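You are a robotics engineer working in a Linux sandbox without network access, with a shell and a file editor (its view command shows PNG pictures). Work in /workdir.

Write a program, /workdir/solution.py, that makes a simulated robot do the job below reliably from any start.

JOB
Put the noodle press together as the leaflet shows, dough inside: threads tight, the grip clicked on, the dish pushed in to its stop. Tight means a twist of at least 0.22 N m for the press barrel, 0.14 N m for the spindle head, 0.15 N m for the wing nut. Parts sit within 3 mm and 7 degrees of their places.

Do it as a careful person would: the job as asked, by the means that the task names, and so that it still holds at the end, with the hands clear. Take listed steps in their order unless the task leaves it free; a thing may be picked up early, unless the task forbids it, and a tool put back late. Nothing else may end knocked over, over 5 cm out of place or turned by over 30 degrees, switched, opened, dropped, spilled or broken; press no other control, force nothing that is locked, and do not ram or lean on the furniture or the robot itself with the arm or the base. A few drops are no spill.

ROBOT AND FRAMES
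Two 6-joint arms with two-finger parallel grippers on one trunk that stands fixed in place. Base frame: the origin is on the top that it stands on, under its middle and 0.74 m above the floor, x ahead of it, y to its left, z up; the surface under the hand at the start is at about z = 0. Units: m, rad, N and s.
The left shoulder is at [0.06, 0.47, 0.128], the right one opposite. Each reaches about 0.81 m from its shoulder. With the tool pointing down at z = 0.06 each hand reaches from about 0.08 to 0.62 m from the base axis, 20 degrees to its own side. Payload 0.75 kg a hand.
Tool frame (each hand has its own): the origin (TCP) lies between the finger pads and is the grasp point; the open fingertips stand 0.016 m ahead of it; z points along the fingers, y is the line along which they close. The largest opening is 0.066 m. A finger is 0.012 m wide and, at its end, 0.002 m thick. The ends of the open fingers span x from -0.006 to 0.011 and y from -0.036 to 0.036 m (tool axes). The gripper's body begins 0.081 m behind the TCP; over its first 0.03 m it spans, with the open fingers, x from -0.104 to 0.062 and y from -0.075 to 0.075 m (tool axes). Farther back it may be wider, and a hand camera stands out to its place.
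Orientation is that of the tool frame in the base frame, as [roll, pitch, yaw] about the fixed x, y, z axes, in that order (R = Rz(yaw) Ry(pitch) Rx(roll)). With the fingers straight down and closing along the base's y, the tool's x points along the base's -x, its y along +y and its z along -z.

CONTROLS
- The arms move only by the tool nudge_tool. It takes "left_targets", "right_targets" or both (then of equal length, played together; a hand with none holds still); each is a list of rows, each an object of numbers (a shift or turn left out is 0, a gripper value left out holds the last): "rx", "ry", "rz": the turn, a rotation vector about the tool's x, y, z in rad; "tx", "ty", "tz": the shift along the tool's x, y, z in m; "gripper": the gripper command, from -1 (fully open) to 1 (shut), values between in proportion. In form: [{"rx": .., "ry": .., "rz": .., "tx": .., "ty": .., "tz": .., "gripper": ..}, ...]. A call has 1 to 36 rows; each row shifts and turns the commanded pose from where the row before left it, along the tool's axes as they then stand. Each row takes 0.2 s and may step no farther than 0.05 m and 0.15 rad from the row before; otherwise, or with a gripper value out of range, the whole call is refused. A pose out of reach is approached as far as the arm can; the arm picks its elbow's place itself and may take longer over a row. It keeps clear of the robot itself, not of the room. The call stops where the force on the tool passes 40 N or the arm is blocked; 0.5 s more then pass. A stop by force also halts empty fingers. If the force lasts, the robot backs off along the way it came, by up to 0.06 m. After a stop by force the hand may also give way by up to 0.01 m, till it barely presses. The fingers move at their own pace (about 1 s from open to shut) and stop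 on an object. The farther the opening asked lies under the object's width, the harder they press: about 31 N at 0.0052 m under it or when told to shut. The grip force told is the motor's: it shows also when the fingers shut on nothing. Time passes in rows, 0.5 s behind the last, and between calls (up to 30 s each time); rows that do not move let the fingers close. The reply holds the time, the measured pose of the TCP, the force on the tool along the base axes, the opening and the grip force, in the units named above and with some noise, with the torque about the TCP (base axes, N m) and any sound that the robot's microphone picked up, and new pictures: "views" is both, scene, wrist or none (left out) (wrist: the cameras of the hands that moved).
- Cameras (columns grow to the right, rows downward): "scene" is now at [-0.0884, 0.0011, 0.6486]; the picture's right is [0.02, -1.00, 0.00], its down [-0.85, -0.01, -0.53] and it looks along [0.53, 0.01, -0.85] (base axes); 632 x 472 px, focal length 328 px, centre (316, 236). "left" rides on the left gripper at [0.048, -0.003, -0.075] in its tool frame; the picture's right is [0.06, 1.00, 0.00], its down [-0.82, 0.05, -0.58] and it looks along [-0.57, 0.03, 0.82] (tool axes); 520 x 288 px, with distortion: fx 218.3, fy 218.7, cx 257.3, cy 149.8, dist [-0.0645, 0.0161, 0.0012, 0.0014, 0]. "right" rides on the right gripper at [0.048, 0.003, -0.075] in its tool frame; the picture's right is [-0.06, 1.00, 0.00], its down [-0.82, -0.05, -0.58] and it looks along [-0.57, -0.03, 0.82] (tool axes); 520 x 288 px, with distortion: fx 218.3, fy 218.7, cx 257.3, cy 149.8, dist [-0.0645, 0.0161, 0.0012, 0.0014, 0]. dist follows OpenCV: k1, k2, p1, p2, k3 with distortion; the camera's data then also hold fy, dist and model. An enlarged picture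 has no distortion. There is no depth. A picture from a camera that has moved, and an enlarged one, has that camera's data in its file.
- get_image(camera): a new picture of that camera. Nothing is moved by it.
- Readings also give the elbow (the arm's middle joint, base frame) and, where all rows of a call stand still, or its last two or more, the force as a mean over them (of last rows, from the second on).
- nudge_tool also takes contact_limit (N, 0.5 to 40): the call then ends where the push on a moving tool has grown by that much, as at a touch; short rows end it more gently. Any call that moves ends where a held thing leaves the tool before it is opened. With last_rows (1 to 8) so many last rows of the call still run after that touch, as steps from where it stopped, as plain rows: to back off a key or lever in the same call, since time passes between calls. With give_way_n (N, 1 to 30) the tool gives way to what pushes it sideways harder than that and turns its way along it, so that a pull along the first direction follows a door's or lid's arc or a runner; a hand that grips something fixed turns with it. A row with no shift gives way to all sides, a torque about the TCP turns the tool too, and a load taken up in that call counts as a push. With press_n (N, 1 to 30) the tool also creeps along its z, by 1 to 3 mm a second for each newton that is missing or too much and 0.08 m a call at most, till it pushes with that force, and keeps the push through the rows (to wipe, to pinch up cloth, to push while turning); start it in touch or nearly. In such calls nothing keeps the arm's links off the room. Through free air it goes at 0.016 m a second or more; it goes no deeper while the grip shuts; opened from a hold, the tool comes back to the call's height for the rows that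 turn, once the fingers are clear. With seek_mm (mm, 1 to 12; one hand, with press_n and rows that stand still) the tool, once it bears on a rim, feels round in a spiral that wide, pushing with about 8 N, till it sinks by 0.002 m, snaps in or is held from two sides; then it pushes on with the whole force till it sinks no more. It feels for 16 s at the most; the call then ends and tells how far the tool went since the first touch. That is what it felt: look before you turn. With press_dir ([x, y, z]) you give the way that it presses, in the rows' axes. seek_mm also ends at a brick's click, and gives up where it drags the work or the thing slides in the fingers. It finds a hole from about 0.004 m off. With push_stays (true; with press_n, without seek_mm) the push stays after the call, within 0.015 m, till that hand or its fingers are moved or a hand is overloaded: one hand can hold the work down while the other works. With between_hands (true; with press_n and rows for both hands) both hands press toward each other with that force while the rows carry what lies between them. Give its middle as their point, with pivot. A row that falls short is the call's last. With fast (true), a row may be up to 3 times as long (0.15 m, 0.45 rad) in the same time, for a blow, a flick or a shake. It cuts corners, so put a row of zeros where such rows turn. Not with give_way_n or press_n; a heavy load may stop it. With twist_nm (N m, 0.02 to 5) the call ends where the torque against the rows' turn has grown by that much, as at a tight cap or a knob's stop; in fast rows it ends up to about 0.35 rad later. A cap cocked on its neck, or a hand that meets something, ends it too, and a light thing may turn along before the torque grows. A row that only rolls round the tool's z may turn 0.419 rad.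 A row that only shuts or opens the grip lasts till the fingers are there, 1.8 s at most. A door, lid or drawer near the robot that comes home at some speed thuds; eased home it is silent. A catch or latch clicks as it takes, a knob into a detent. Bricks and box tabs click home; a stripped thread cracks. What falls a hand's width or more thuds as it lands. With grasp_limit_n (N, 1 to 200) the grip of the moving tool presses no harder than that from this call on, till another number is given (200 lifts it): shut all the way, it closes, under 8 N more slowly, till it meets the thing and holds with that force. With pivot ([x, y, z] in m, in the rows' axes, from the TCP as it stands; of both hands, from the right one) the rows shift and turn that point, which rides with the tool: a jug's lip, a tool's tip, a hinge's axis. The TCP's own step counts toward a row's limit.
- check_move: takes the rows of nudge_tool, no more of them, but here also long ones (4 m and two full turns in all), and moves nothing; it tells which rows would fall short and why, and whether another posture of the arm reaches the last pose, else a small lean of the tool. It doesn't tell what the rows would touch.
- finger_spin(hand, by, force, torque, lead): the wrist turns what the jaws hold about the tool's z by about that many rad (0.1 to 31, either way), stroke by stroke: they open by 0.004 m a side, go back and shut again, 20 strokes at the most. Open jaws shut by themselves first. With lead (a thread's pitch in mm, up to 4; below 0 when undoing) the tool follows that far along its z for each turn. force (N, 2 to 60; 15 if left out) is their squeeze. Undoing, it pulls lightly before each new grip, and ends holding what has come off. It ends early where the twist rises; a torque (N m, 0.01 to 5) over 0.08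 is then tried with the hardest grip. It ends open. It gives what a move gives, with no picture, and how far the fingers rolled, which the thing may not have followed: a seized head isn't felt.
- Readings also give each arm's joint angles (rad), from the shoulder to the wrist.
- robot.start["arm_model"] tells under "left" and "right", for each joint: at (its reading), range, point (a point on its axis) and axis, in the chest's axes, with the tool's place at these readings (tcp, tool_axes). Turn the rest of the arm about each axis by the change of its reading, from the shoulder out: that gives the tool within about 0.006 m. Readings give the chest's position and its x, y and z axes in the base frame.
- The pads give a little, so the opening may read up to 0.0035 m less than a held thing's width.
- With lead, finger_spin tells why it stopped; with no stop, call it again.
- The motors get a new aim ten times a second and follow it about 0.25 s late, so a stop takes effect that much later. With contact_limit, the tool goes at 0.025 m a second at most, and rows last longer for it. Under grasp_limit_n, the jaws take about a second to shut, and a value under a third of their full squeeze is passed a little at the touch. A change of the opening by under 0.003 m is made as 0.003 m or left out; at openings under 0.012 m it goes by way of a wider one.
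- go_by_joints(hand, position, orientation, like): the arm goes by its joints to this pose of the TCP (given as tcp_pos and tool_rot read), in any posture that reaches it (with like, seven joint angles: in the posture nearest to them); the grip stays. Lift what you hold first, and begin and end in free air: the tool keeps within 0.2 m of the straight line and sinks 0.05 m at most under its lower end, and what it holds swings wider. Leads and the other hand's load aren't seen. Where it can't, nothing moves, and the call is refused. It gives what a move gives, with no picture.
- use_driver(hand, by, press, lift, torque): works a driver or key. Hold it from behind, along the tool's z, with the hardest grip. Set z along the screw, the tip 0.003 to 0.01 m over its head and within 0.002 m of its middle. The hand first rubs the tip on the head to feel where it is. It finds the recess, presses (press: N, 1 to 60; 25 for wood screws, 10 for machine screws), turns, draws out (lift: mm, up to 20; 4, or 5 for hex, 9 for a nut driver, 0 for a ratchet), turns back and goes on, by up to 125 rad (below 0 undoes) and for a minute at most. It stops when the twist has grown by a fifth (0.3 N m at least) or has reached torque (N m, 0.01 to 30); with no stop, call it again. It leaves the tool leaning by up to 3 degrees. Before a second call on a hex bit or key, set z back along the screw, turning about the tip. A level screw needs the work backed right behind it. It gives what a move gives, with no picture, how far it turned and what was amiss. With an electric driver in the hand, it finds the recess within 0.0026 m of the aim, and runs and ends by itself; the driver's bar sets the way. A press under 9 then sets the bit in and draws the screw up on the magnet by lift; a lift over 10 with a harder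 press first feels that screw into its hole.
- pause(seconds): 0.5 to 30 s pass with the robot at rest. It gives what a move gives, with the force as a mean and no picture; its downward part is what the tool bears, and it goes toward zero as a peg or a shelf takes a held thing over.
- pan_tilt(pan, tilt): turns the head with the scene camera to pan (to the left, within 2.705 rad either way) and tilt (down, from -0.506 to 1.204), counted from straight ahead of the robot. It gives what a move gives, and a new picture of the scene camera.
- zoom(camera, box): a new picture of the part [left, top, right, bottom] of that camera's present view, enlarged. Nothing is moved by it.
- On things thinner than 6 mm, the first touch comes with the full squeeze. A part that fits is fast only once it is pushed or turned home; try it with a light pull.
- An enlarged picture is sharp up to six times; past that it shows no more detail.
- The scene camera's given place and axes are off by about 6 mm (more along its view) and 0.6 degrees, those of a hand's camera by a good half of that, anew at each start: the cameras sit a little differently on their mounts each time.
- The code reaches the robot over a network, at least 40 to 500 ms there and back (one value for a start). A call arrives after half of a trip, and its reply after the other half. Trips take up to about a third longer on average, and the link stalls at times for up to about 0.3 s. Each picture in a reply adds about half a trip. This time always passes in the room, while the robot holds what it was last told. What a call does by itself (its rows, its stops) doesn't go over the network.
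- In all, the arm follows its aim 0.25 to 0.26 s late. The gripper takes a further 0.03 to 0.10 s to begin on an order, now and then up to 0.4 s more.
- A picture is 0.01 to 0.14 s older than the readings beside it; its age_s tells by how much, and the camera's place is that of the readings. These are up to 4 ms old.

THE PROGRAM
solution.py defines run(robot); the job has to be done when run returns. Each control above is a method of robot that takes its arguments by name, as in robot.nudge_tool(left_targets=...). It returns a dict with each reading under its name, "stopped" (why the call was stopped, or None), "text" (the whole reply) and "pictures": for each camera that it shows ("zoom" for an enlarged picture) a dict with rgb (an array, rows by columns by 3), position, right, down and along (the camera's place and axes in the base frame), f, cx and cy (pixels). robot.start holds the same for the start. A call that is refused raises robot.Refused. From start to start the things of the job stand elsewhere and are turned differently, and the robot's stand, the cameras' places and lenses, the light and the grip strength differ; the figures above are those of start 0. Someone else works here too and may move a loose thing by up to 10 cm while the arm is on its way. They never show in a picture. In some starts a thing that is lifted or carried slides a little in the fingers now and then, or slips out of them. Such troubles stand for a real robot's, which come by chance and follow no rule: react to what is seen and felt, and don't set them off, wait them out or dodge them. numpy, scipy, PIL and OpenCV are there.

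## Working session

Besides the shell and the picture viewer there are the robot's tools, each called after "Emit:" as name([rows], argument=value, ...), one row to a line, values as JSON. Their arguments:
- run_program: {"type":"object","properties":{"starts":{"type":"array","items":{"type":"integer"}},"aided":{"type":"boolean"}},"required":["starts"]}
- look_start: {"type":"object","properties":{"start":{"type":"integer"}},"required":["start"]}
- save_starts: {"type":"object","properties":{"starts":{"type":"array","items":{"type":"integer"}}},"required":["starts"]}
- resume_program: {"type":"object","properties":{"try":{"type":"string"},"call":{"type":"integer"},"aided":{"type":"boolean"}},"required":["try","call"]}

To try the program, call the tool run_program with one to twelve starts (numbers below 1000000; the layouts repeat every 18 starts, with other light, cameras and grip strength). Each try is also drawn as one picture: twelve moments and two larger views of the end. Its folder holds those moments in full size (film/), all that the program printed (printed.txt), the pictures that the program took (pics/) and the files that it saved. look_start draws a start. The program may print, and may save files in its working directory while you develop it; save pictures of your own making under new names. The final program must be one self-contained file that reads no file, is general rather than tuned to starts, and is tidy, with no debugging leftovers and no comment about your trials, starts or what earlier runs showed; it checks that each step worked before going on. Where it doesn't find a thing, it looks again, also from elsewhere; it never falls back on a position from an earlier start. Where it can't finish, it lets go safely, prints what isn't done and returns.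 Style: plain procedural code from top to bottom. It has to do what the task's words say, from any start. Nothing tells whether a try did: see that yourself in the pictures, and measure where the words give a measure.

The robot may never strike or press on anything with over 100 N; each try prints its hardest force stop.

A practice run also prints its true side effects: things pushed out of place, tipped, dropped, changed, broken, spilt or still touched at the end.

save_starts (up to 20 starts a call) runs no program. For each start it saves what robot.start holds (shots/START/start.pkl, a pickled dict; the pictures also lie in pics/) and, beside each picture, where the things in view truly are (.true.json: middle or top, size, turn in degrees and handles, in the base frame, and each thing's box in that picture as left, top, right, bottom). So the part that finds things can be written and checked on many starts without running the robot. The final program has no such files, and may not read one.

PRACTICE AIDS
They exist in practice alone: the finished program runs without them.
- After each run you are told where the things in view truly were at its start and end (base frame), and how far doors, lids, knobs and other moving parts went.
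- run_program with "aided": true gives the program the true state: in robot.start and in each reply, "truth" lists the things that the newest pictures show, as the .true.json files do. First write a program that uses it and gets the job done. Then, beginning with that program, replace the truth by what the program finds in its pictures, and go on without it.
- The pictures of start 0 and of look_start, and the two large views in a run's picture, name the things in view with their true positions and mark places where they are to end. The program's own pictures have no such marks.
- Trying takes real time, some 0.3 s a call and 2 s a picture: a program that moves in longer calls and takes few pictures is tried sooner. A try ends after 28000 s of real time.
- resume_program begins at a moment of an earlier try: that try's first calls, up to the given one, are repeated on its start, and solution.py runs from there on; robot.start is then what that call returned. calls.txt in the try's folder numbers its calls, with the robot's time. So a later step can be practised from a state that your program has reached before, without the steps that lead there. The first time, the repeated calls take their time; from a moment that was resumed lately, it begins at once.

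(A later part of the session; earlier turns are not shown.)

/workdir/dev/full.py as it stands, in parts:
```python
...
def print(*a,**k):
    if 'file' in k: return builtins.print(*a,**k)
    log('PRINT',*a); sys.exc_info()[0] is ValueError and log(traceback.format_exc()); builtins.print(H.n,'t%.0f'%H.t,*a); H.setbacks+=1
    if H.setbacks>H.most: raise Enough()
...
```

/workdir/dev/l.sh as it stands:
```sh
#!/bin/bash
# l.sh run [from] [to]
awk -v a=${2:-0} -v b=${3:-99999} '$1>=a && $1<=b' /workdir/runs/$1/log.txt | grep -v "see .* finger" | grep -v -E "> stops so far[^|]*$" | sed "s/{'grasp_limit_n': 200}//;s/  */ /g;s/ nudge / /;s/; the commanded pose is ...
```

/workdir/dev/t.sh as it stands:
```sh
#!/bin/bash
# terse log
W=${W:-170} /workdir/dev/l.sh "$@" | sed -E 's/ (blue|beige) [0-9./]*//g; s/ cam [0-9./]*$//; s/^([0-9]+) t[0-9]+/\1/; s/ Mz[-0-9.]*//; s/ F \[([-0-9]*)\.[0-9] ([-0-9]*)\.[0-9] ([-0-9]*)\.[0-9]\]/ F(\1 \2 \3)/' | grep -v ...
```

Emit:
run_program(starts=[22,23,33,36])

```text
start 22: the program ran to its end; ended at 1241 s after 653 calls; force stops 0; side effects: none; picture: runs/042_start22/film.png
truly, at the start (base frame, m): noodle press stand middle [0.304, -0.152, 0.028], turned -58.0 degrees; noodle die middle [0.099, 0.022, 0.005], turned -39.0 degrees; dough roll middle [0.122, 0.284, 0.019], turned -143.0 degrees; crank middle [0.2, -0.384, 0.033], turned 26.0 degrees; noodle dish middle [0.256, -0.528, 0.018], turned 151.0 degrees; press barrel middle [0.324, 0.222, 0.036], turned -156.0 degrees; spindle head middle [0.37, 0.142, 0.037], turned 73.0 degrees; wing nut middle [0.356, -0.288, 0.016], turned 154.0 degrees; crank grip middle [0.418, -0.457, 0.011], turned -9.0 degrees; napkin middle [0.293, 0.453, 0.019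], its own corners [[0.288, 0.467, 0.001], [0.229, 0.382, 0.001], [0.384, 0.416, 0.001], [0.348, 0.58, -0.017]], 23% lying open; blue prep board middle [0.278, -0.424, 0.008], turned -82.0 degrees; beige prep board middle [0.311, 0.17, 0.004], turned -92.0 degrees; noodle press leaflet middle [0.55, -0.092, 0.133], turned -89.0 degrees
truly, at the end (base frame, m): noodle press stand middle [0.225, -0.088, 0.028], turned -49.0 degrees; crank middle [0.263, -0.091, 0.174], turned -41.0 degrees; noodle dish middle [0.224, -0.09, 0.018], turned -48.0 degrees; press barrel middle [0.242, -0.073, 0.082], turned 92.0 degrees; spindle head middle [0.242, -0.073, 0.143], turned 50.0 degrees; wing nut middle [0.242, -0.073, 0.183], turned 83.0 degrees; crank grip middle [0.285, -0.11, 0.189], turned -38.0 degrees; napkin middle [0.293, 0.453, 0.019], its own corners [[0.288, 0.467, 0.001], [0.229, 0.382, 0.001], [0.384, 0.416, 0.001], [0.348, 0.58, -0.017]], 23% lying open; blue prep board middle [0.285, -0.425, 0.008], turned -83.0 degrees; beige prep board middle [0.311, 0.17, 0.004], turned -92.0 degrees
653 t1239 The noodle press is put together.

start 23: the program ran to its end; ended at 1107 s after 623 calls; force stops 0; side effects: none; picture: runs/042_start23/film.png
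truly, at the start (base frame, m): noodle press stand middle [0.427, -0.063, 0.028], turned 66.0 degrees; noodle die middle [0.61, 0.185, 0.005], turned 82.0 degrees; dough roll middle [0.276, 0.34, 0.027], turned 58.0 degrees; crank middle [0.508, -0.282, 0.01], turned -91.0 degrees; noodle dish middle [0.281, -0.381, 0.018], turned 63.0 degrees; press barrel middle [0.382, 0.164, 0.036], turned 10.0 degrees; spindle head middle [0.369, 0.248, 0.037], turned -11.0 degrees; wing nut middle [0.452, -0.431, 0.016], turned -103.0 degrees; crank grip middle [0.393, -0.212, 0.019], turned 68.0 degrees; blue prep board middle [0.365, -0.311, 0.008], turned -90.0 degrees; beige prep board middle [0.349, 0.215, 0.004], turned -93.0 degrees; noodle press leaflet middle [0.643, -0.075, 0.133], turned -90.0 degrees; napkin middle [0.394, 0.503, 0.019], its own corners [[0.389, 0.517, 0.001], [0.329, 0.432, 0.001], [0.484, 0.466, 0.001], [0.448, 0.63, -0.017]], 23% lying open
truly, at the end (base frame, m): noodle press stand middle [0.234, -0.025, 0.028], turned 65.0 degrees; noodle die middle [0.215, -0.016, 0.057], turned -3.0 degrees; dough roll middle [0.214, -0.017, 0.081], turned 83.0 degrees; crank middle [0.235, 0.003, 0.174], turned 42.0 degrees; noodle dish middle [0.236, -0.026, 0.018], turned 64.0 degrees; press barrel middle [0.214, -0.016, 0.082], turned 127.0 degrees; spindle head middle [0.214, -0.016, 0.143], turned 43.0 degrees; wing nut middle [0.214, -0.016, 0.183], turned 70.0 degrees; crank grip middle [0.256, 0.023, 0.189], turned -37.0 degrees; napkin middle [0.394, 0.503, 0.019], its own corners [[0.389, 0.517, 0.001], [0.329, 0.432, 0.001], [0.484, 0.466, 0.001], [0.448, 0.63, -0.017]], 23% lying open; blue prep board middle [0.366, -0.313, 0.008], turned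 -90.0 degrees; beige prep board middle [0.349, 0.215, 0.004], turned -93.0 degrees
314 t541 the crank: stopped in row 19 (right hand): the held thing left the tool; the commanded pose is now the measured one
623 t1106 The noodle press is put together.

start 33: the program ran to its end; ended at 1384 s after 686 calls; force stops 0; side effects: none; picture: runs/042_start33/film.png
truly, at the start (base frame, m): noodle press stand middle [0.427, 0.025, 0.028], turned -106.0 degrees; noodle die middle [0.268, 0.042, 0.005], turned -146.0 degrees; dough roll middle [0.338, 0.196, 0.024], turned 87.0 degrees; crank middle [0.336, -0.082, 0.01], turned 4.0 degrees; noodle dish middle [0.433, -0.388, 0.018], turned 26.0 degrees; press barrel middle [0.379, 0.323, 0.036], turned -7.0 degrees; spindle head middle [0.457, 0.341, 0.037], turned 174.0 degrees; wing nut middle [0.236, -0.4, 0.009], turned -180.0 degrees; crank grip middle [0.24, -0.217, 0.011], turned -171.0 degrees; blue prep board middle [0.403, -0.261, 0.008], turned -93.0 degrees; beige prep board middle [0.401, 0.345, 0.004], turned -94.0 degrees; noodle press leaflet middle [0.645, 0.019, 0.133], turned -89.0 degrees
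truly, at the end (base frame, m): noodle press stand middle [0.276, 0.048, 0.028], turned -97.0 degrees; noodle die middle [0.298, 0.045, 0.057], turned 87.0 degrees; dough roll middle [0.3, 0.046, 0.081], turned -39.0 degrees; crank middle [0.306, 0.072, 0.174], turned 73.0 degrees; noodle dish middle [0.275, 0.049, 0.018], turned -96.0 degrees; press barrel middle [0.298, 0.046, 0.082], turned 163.0 degrees; spindle head middle [0.298, 0.046, 0.143], turned 163.0 degrees; wing nut middle [0.298, 0.046, 0.183], turned 145.0 degrees; crank grip middle [0.315, 0.1, 0.189], turned 172.0 degrees; napkin middle [0.393, 0.603, 0.019], its own corners [[0.388, 0.617, 0.001], [0.329, 0.532, 0.001], [0.484, 0.566, 0.001], [0.448, 0.73, -0.017]], 23% lying open; beige prep board middle [0.401, 0.345, 0.004], turned -94.0 degrees; blue prep board middle [0.406, -0.262, 0.008], turned -94.0 degrees
46 t109 the die: the die is not where it was
132 t297 the barrel: stopped in row 7 (left hand): the held thing left the tool; the commanded pose is now the measured one
686 t1382 The noodle press is put together.

start 36: the program ran to its end; ended at 1212 s after 659 calls; force stops 0; side effects: none; picture: runs/042_start36/film.png
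truly, at the start (base frame, m): noodle press stand middle [0.419, -0.041, 0.028], turned -96.0 degrees; noodle die middle [0.396, 0.175, 0.013], turned 13.0 degrees; dough roll middle [0.338, 0.42, 0.027], turned 34.0 degrees; crank middle [0.376, -0.182, 0.025], turned -9.0 degrees; noodle dish middle [0.542, -0.417, 0.01], turned 153.0 degrees; press barrel middle [0.342, 0.29, 0.046], turned 86.0 degrees; spindle head middle [0.434, 0.331, 0.037], turned 147.0 degrees; wing nut middle [0.574, -0.302, 0.009], turned -91.0 degrees; crank grip middle [0.23, -0.181, 0.015], turned 140.0 degrees; beige prep board middle [0.402, 0.286, 0.004], turned -94.0 degrees; blue prep board middle [0.339, -0.323, 0.008], turned -86.0 degrees; noodle press leaflet middle [0.639, -0.028, 0.133], turned -90.0 degrees
truly, at the end (base frame, m): noodle press stand middle [0.224, -0.046, 0.028], turned -90.0 degrees; noodle die middle [0.247, -0.046, 0.057], turned -170.0 degrees; dough roll middle [0.247, -0.046, 0.081], turned -92.0 degrees; crank middle [0.267, -0.065, 0.174], turned -43.0 degrees; noodle dish middle [0.223, -0.045, 0.018], turned 90.0 degrees; press barrel middle [0.246, -0.046, 0.082], turned 143.0 degrees; spindle head middle [0.246, -0.046, 0.143], turned 47.0 degrees; wing nut middle [0.246, -0.046, 0.182], turned -179.0 degrees; crank grip middle [0.288, -0.085, 0.189], turned -126.0 degrees; napkin middle [0.394, 0.553, 0.019], its own corners [[0.389, 0.567, 0.001], [0.329, 0.482, 0.001], [0.484, 0.516, 0.001], [0.448, 0.68, -0.017]], 23% lying open; blue prep board middle [0.339, -0.323, 0.008], turned -86.0 degrees; beige prep board middle [0.402, 0.286, 0.004], turned -94.0 degrees
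44 t96 the die: the stand is not where it was
110 t238 the barrel: stopped in row 7 (left hand): the held thing left the tool; the commanded pose is now the measured one
628 t1165 the dish: the dish does not seem to sit in its place
659 t1211 The noodle press is put together.
```

```bash
cd /workdir; grep -l -i "crack" runs/04[0-2]*/log.txt; for r in 22 23 33 36; do echo == $r; grep -E "PRINT|MISFIT|screw [a-z]* [0-9.]* True|dough score|snap|thud|END" runs/042_start$r/log.txt | cut -c1-140; done; W=150 dev/t.sh 042_start36 608 659 | cut -c1-150
```

```text
== 22
82 t165   MISFIT die [0.5 1.0 0.4] True
118 t228   MISFIT barrel [0.1 6.7 0.3] True
184 t351 screw barrel 12.65 True True [0.2 0.8 0.4]
265 t488 dough score 0.911406
310 t562   MISFIT head [0.1 6.8 0.2] True
343 t657 screw head 12.57 True True [0.1 0.2 0.3]
387 t733   MISFIT crank [0.4 0.2 2.7] True
424 t799   MISFIT nut [0.4 6.8 0.1] True
558 t1063 screw nut 38.76 True True [0.5 1.3 0.6]
594 t1128   MISFIT grip [0.1 1.3 0.8] True
603 t1150     > heard: snap
607 t1163   MISFIT grip [0.1 0.5 0.9] True
651 t1239   MISFIT dish [1.4 0.1 0.1] True
653 t1239 PRINT The noodle press is put together.
653 t1239 END cpu 82
== 23
88 t145   MISFIT die [1.8 0.6 1.1] True
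124 t202   MISFIT barrel [0.2 6.9 0.1] True
159 t285 screw barrel 12.82 True True [0.1 0.3 0.3]
194 t343 dough score 0.88429475
228 t391   MISFIT head [0.4 6.4 0.2] True
289 t491 screw head 12.66 True True [0.2 0.7 0.6]
314 t541     > heard: thud | stopped in row 19 (right hand): the held thing left the tool; the commanded pose is now the measured one
314 t541 PRINT the crank: stopped in row 19 (right hand): the held thing left the tool; the commanded pose is now the measured one
385 t662   MISFIT crank [0.6 1.0 3.3] True
420 t721   MISFIT nut [0.5 7.0 0.3] True
524 t952 screw nut 39.06 True True [0.4 1.8 0.2]
559 t1003   MISFIT grip [0.3 2.4 0.4] True
570 t1031     > heard: snap
574 t1044   MISFIT grip [0.1 0.7 0.1] True
621 t1106   MISFIT dish [0.5 0.0 0.2] True
623 t1106 PRINT The noodle press is put together.
623 t1106 END cpu 80
== 33
46 t109 PRINT the die: the die is not where it was
120 t273   MISFIT die [0.5 0.7 0.8] True
132 t297 PRINT the barrel: stopped in row 7 (left hand): the held thing left the tool; the commanded pose is now the measured one
171 t358   MISFIT barrel [0.6 6.5 0.5] True
206 t441 screw barrel 12.74 True True [0.4 0.6 0.3]
247 t518 dough score 0.6778996
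280 t572   MISFIT head [0.8 5.8 0.5] True
325 t670 screw head 12.61 True True [0.4 0.4 0.4]
409 t841   MISFIT crank [1.1 1.8 4.7] True
452 t910   MISFIT nut [0.1 7.5 0.5] True
583 t1187 screw nut 39.53 True True [0.2 1.4 0.7]
621 t1254   MISFIT grip [0.1 1.2 0.4] True
633 t1286     > heard: snap
637 t1298   MISFIT grip [0.5 0.3 0.6] True
684 t1382   MISFIT dish [0.3 0.0 0.1] True
686 t1382 PRINT The noodle press is put together.
686 t1382 END cpu 154
== 36
44 t96 PRINT the die: the stand is not where it was
97 t212   MISFIT die [0.7 -0.0 1.2] True
110 t238 PRINT the barrel: stopped in row 7 (left hand): the held thing left the tool; the commanded pose is now the measured one
143 t290   MISFIT barrel [0.4 6.0 0.4] True
218 t409 screw barrel 12.92 True True [0.1 0.1 0.2]
253 t474 dough score 0.8212409
300 t541   MISFIT head [0.1 7.0 0.7] True
362 t655 screw head 12.66 True True [0.2 1.0 0.4]
403 t722   MISFIT crank [0.7 1.7 4.7] True
432 t773   MISFIT nut [0.5 7.2 0.2] True
528 t979 screw nut 38.63 True True [0.2 1.4 0.7]
560 t1032   MISFIT grip [0.1 1.4 0.5] True
569 t1057     > heard: snap
573 t1070   MISFIT grip [0.1 0.2 0.4] True
628 t1165   MISFIT dish [2.5 0.0 0.0] False
628 t1165 PRINT the dish: the dish does not seem to sit in its place
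657 t1211   MISFIT dish [0.9 -0.0 0.1] True
659 t1211 PRINT The noodle press is put together.
659 t1211 END cpu 122

608 R 4 [182.4 -80.2 30.7] z[28.4 8.8]v yaw-7 F(-0 1 6) w2.2/27 
609 R 4 [182.6 -79.9 30.7] z[28.4 8.6]v yaw-7 F(-1 -7 5) w2.2/27 
610 see right dish 0.70/0.2
610 see right stand 0.75/1.6 barrel 0.87/1.5
611 R 4 [185.2 -79.5 30.4] z[28.8 8.7]v yaw-6 F(-4 1 10) w2.2/27 
612 R 4 [185.8 -79.3 30.5] z[28.4 9.0]v yaw-7 F(-5 0 11) w2.2/27 
613 R 4 [186.2 -79.0 30.4] z[28.4 9.0]v yaw-7 F(-4 0 10) w2.2/27 
614 R 4 [186.7 -78.3 30.6] z[28.4 9.2]v yaw-7 F(-5 0 10) w2.2/28 
615 R 4 [187.2 -78.2 30.6] z[28.1 9.3]v yaw-7 F(-3 3 8) w2.2/26 
616 R 4 [191.9 -78.4 30.7] z[28.2 9.4]v yaw-7 F(-6 -1 11) w2.2/27 
617 R 4 [191.9 -78.4 30.7] z[28.3 9.4]v yaw-7 F(-3 -1 12) w2.2/27 
618 R 4 [191.8 -78.6 30.7] z[28.3 9.1]v yaw-7 F(-1 1 11) w2.2/26 
619 R 4 [191.8 -78.9 30.7] z[28.4 9.1]v yaw-7 F(-3 2 11) w2.2/26 
620 R 4 [191.7 -78.9 30.6] z[28.6 9.1]v yaw-7 F(-4 1 11) w2.2/27 
621 R 4 [191.7 -78.9 30.4] z[28.6 9.0]v yaw-6 F(-3 -0 10) w2.2/27 
622 R 4 [191.8 -79.1 30.5] z[28.3 8.9]v yaw-8 F(-5 2 14) w2.2/27 
623 R 4 [191.7 -79.1 30.5] z[28.3 8.9]v yaw-8 F(-3 2 13) w2.2/27 
624 R 1 [193.2 -83.8 26.0] z[28.2 7.8]v yaw-8 F(-4 0 11) w19.9/0 
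625 R 8 [182.6 -95.8 48.0] z[27.9 5.7]v yaw-9 F(0 -0 -5) w20.3/0 
626 see right dish 0.67/3.5 stand 0.72/0.6 barrel 0.70/0.5
627 R 34 [248.6 -501.8 276.8] z[-0.3 0.7]v yaw-180 F(4 -0 3) w20.3/0 
628 see scene dish 0.67/0.6 head 0.81/0.1 crank 0.82/0.1 stand 0.64/0.2 barrel 0.71/0.2
628 MISFIT dish [2.5 0.0 0.0] False
628 PRINT the dish: the dish does not seem to sit in its place
630 see scene dish 0.86/0.0 head 0.88/0.0 stand 0.69/0.0 barrel 0.82/0.0
630 see scene dish 0.76/0.1 head 0.80/0.0 crank 0.85/0.0 grip 0.83/0.0 nut 0.77/0.0 stand 0.67/0.0 barrel 0.74/0.0
630 DO review_mounted dish
631 see scene dish 0.74/2.9 head 0.81/0.1 crank 0.77/0.1 stand 0.65/0.2 barrel 0.70/0.1
632 see scene dish 0.87/3.4 head 0.81/0.1 crank 0.81/0.1 stand 0.65/0.2 barrel 0.70/0.2
632 DO take dish L-15 c1.3
633 L 1 [247.3 502.6 277.6] z[0.3 -1.6]v yaw-180 F(-2 -0 -1) w23.5/0 
634 L 27 [173.6 4.4 88.3] z[15.6 -9.2]v yaw-175 F(-1 10 -0) w23.5/0 
635 L 4 [175.0 -0.6 93.3] z[15.2 -10.3]v yaw-173 F(-1 3 -4) w23.5/0 
636 see left dish 0.86/0.9 stand 0.68/1.1 barrel 0.72/1.0
637 L 7 [185.7 -7.1 54.8] z[14.8 -10.1]v yaw-174 F(-0 0 4) w23.5/0 
638 see left dish 0.82/0.5 stand 0.73/0.6 barrel 0.56/0.5
639 L 6 [195.8 -12.0 28.5] z[14.8 -10.6]v yaw-174 F(-1 3 4) w23.5/0 
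640 L 4 [194.7 -15.0 30.0] z[14.6 -11.2]v yaw-174 F(0 -2 -3) w23.5/0 
641 L 4 [195.4 -13.6 29.4] z[14.9 -10.9]v yaw-173 F(2 -10 -3) w23.5/0 
642 L 1 [195.6 -11.9 29.7] z[15.0 -10.4]v yaw-173 F(2 -5 0) w2.2/27 
643 L 4 [194.7 -8.7 29.9] z[15.3 -10.9]v yaw-176 F(1 -12 -0) w2.2/27 
644 L 4 [192.9 -7.5 29.8] z[15.0 -10.5]v yaw-177 F(2 -12 -1) w2.2/27 
645 L 4 [193.2 -8.2 30.9] z[15.3 -10.8]v yaw-177 F(0 -0 -2) w2.2/27 
646 see left dish 0.68/1.6
646 see left stand 0.72/0.3
647 L 4 [195.7 -8.7 31.2] z[15.5 -7.3]v yaw-178 F(-2 11 -0) w2.2/27 
648 L 4 [196.3 -8.9 31.7] z[15.4 -7.0]v yaw-178 F(-2 10 -1) w2.2/27 
649 L 4 [201.3 -11.3 32.5] z[15.4 -7.3]v yaw-178 F(-2 2 1) w2.2/27 
650 L 4 [201.1 -10.7 31.3] z[15.4 -7.3]v yaw-178 F(1 -13 -4) w2.2/27 
651 L 4 [201.2 -9.6 31.0] z[15.6 -7.0]v yaw-178 F(0 -9 -4) w2.2/28 
652 L 3 [201.2 -9.4 31.1] z[15.6 -6.9]v yaw-178 F(0 -6 -4) w2.2/26 
653 L 1 [201.2 -8.5 31.3] z[15.6 -6.7]v yaw-178 F(-1 -2 -3) w20.3/0 
654 L 7 [192.8 -4.2 64.3] z[15.6 -6.6]v yaw-177 F(0 -0 -6) w20.3/0 
655 see left dish 0.81/1.2 stand 0.74/0.4 barrel 0.70/0.4
656 L 30 [248.8 501.0 275.8] z[0.1 -1.7]v yaw180 F(5 -1 4) w20.3/0 
657 see scene dish 0.88/0.3 head 0.82/0.2 crank 0.79/0.2 stand 0.65/0.2 barrel 0.70/0.2
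657 MISFIT dish [0.9 -0.0 0.1] True
657 STEP the last look
659 see scene dish 0.85/0.0 head 0.89/0.0 stand 0.66/0.0 barrel 0.80/0.0
659 see scene dish 0.79/0.0 head 0.79/0.0 crank 0.84/0.0 grip 0.82/0.0 nut 0.76/0.0 stand 0.67/0.0 barrel 0.73/0.0
659 PRINT The noodle press is put together.
659[411.1 287.0 -0.3] z[0.1 0.1]^ yaw-4
659[347.7 -323.9 -0.1] z[0.1 -0.0]^ yaw4
659 leaflet [550.5 -28.7 0.0] z[0.0 0.0]^ yaw-0
659 dish stand [230.6 -44.6 8.5] z[0.0 -0.1]^ yaw0
659 head barrel [254.3 -45.5 103.9] z[-0.0 0.1]^ yaw48
659 dough barrel [254.2 -45.5 62.5] z[-0.1 -0.0]^ yaw42
659 die stand [254.8 -45.4 52.3] z[-0.5 -1.0]^ yaw-180
659 crank head [254.4 -45.0 158.1] z[-0.4 -0.1]^ yaw-43
659 grip crank [296.0 -84.1 173.2] z[-0.1 0.1]^ yaw177
659 nut head [254.3 -45.4 173.2] z[0.2 -0.0]^ yaw-179
659 stand [254.4 -45.3 0.1] z[-0.1 -0.1]^ yaw180
659 barrel stand [254.3 -45.3 45.5] z[-0.2 -0.2]^ yaw42
659 left [-0.1 0.3 -0.8 0.5 1.8 -0.1] [11.1 1.5 -0.9] [-1.2 2.1 8.3] [-0.2 -0.2 0.4]
659 right [-1.5 -0.1 0.0 5.1 -1.1 -0.6] [4.8 -5.1 0.7] [-5.9 1.6 -1.1] [0.0 0.2 0.2]
659 END cpu 122
```

View /workdir/runs/042_start36/film.png

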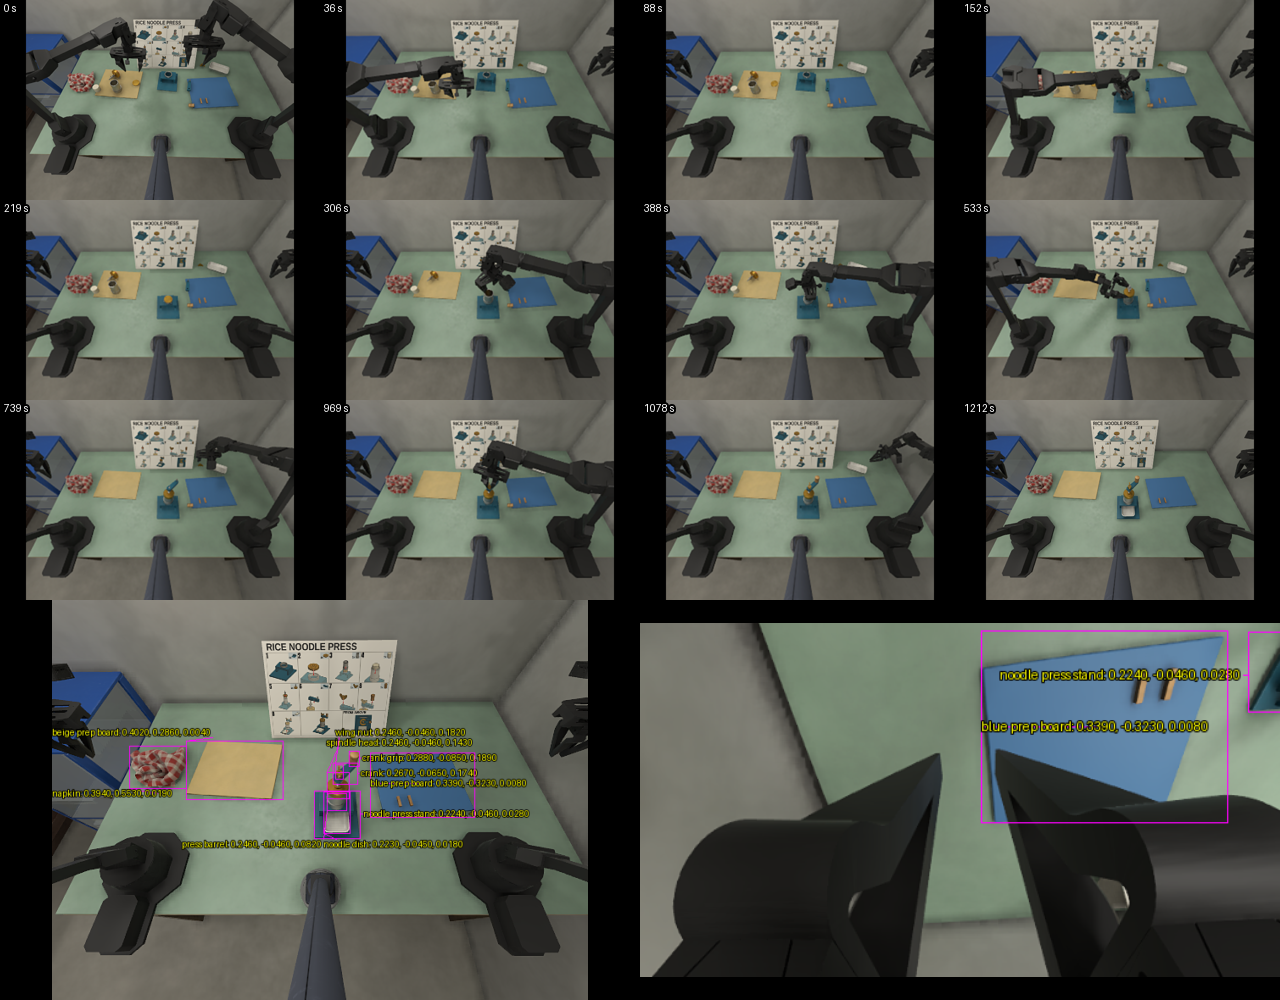

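```bash
cd /workdir; awk 'length>120 {print FILENAME": "FNR": "length}' src/*.py; grep -n "log(\|f1(" src/*.py | grep -v "np.log"; python -c "import pyflakes" 2>&1; python -c "import pycodestyle" 2>&1; python - <<'E'
import ast,glob,re
src=''.join(open(f).read() for f in sorted(glob.glob('/workdir/src/?_*.py')))
t=ast.parse(src)
names=[n.name for n in t.body if isinstance(n,(ast.FunctionDef,ast.ClassDef))]+[x.id for n in t.body if isinstance(n,ast.Assign) for tg in n.targets for x in ast.walk(tg) if isinstance(x,ast.Name)]
for n in names:
    if len(re.findall(r'\b'+n+r'\b',src))<2: print('unused',n)
print([n for n in set(names) if names.count(n)>1])
print('no doc:',[n.name for n in t.body if isinstance(n,ast.FunctionDef) and not ast.get_docstring(n)])
for f in t.body:
    if isinstance(f,ast.FunctionDef):
        st={x.id for x in ast.walk(f) if isinstance(x,ast.Name) and isinstance(x.ctx,ast.Store)}|{a.arg for a in f.args.args}
        ld={x.id for x in ast.walk(f) if isinstance(x,ast.Name) and isinstance(x.ctx,ast.Load)}
        if st-ld-{'_'}: print(f.name,'unused locals',st-ld-{'_'})
        if st&set(names): print(f.name,'shadows',st&set(names))
E
```

```text
src/d_fit.py: 121: 121
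src/d_fit.py: 134: 121
src/f_find.py: 23: 123
src/f_find.py: 40: 122
src/f_find.py: 55: 132
src/f_find.py: 191: 124
src/g_move.py: 118: 125
src/g_move.py: 119: 130
src/g_move.py: 127: 128
src/g_move.py: 147: 121
src/h_hold.py: 292: 122
src/h_hold.py: 311: 125
src/i_steps.py: 217: 123
src/i_steps.py: 453: 127
src/f_find.py:5:# Colours as log(red / green) and log(blue / green), taken relative to the table top's.
src/i_steps.py:371:    log("dough score", (strengths * np.exp(-0.5 * (offsets / 3) ** 2)).max(1).mean())
src/i_steps.py:607:        log("screw", name, round(link["turned"], 2), stopped, firm, f1(misfit_of(name)))
Traceback (most recent call last):
  File "<string>", line 1, in <module>
    import pyflakes
ModuleNotFoundError: No module named 'pyflakes'
Traceback (most recent call last):
  File "<string>", line 1, in <module>
    import pycodestyle
ModuleNotFoundError: No module named 'pycodestyle'
unused JOINT_RANGE
['TILTS']
no doc: ['turn', 'turn_of', 'pose', 'shift', 'about_x', 'about_y', 'about_z', 'inverse', 'carry', 'unit', 'angle_between', 'yaw_of', 'wrap', 'circle', 'lathe', 'box', 'oblong', 'square', 'finger_section', 'shoulder', 'forward', 'make_view', 'project', 'on_plane', 'middle_of', 'spread', 'tool_of', 'note_posture', 'begin', 'pose_of', 'camera_of', 'doubt', 'body_of', 'fingers_of', 'occluders', 'learn', 'points_of', 'logs_of', 'materials_in', 'row_of', 'set_jaws', 'hand_solids', 'hand_bulk', 'move_freely', 'park', 'reattach', 'take', 'holds', 'lift', 'set_down', 'dish_cost', 'nearest_hand', 'loose_parts', 'clear_away', 'seated', 'put_dough', 'put_crank', 'put_grip', 'dish_is_home', 'dish_in_lane', 'run']
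backward shadows {'lift'}
outline shadows {'run'}
best_rest shadows {'spot'}
find shadows {'spot'}
grasp_at shadows {'roll'}
grasps_of shadows {'roll'}
crank_yaws shadows {'holds'}
```

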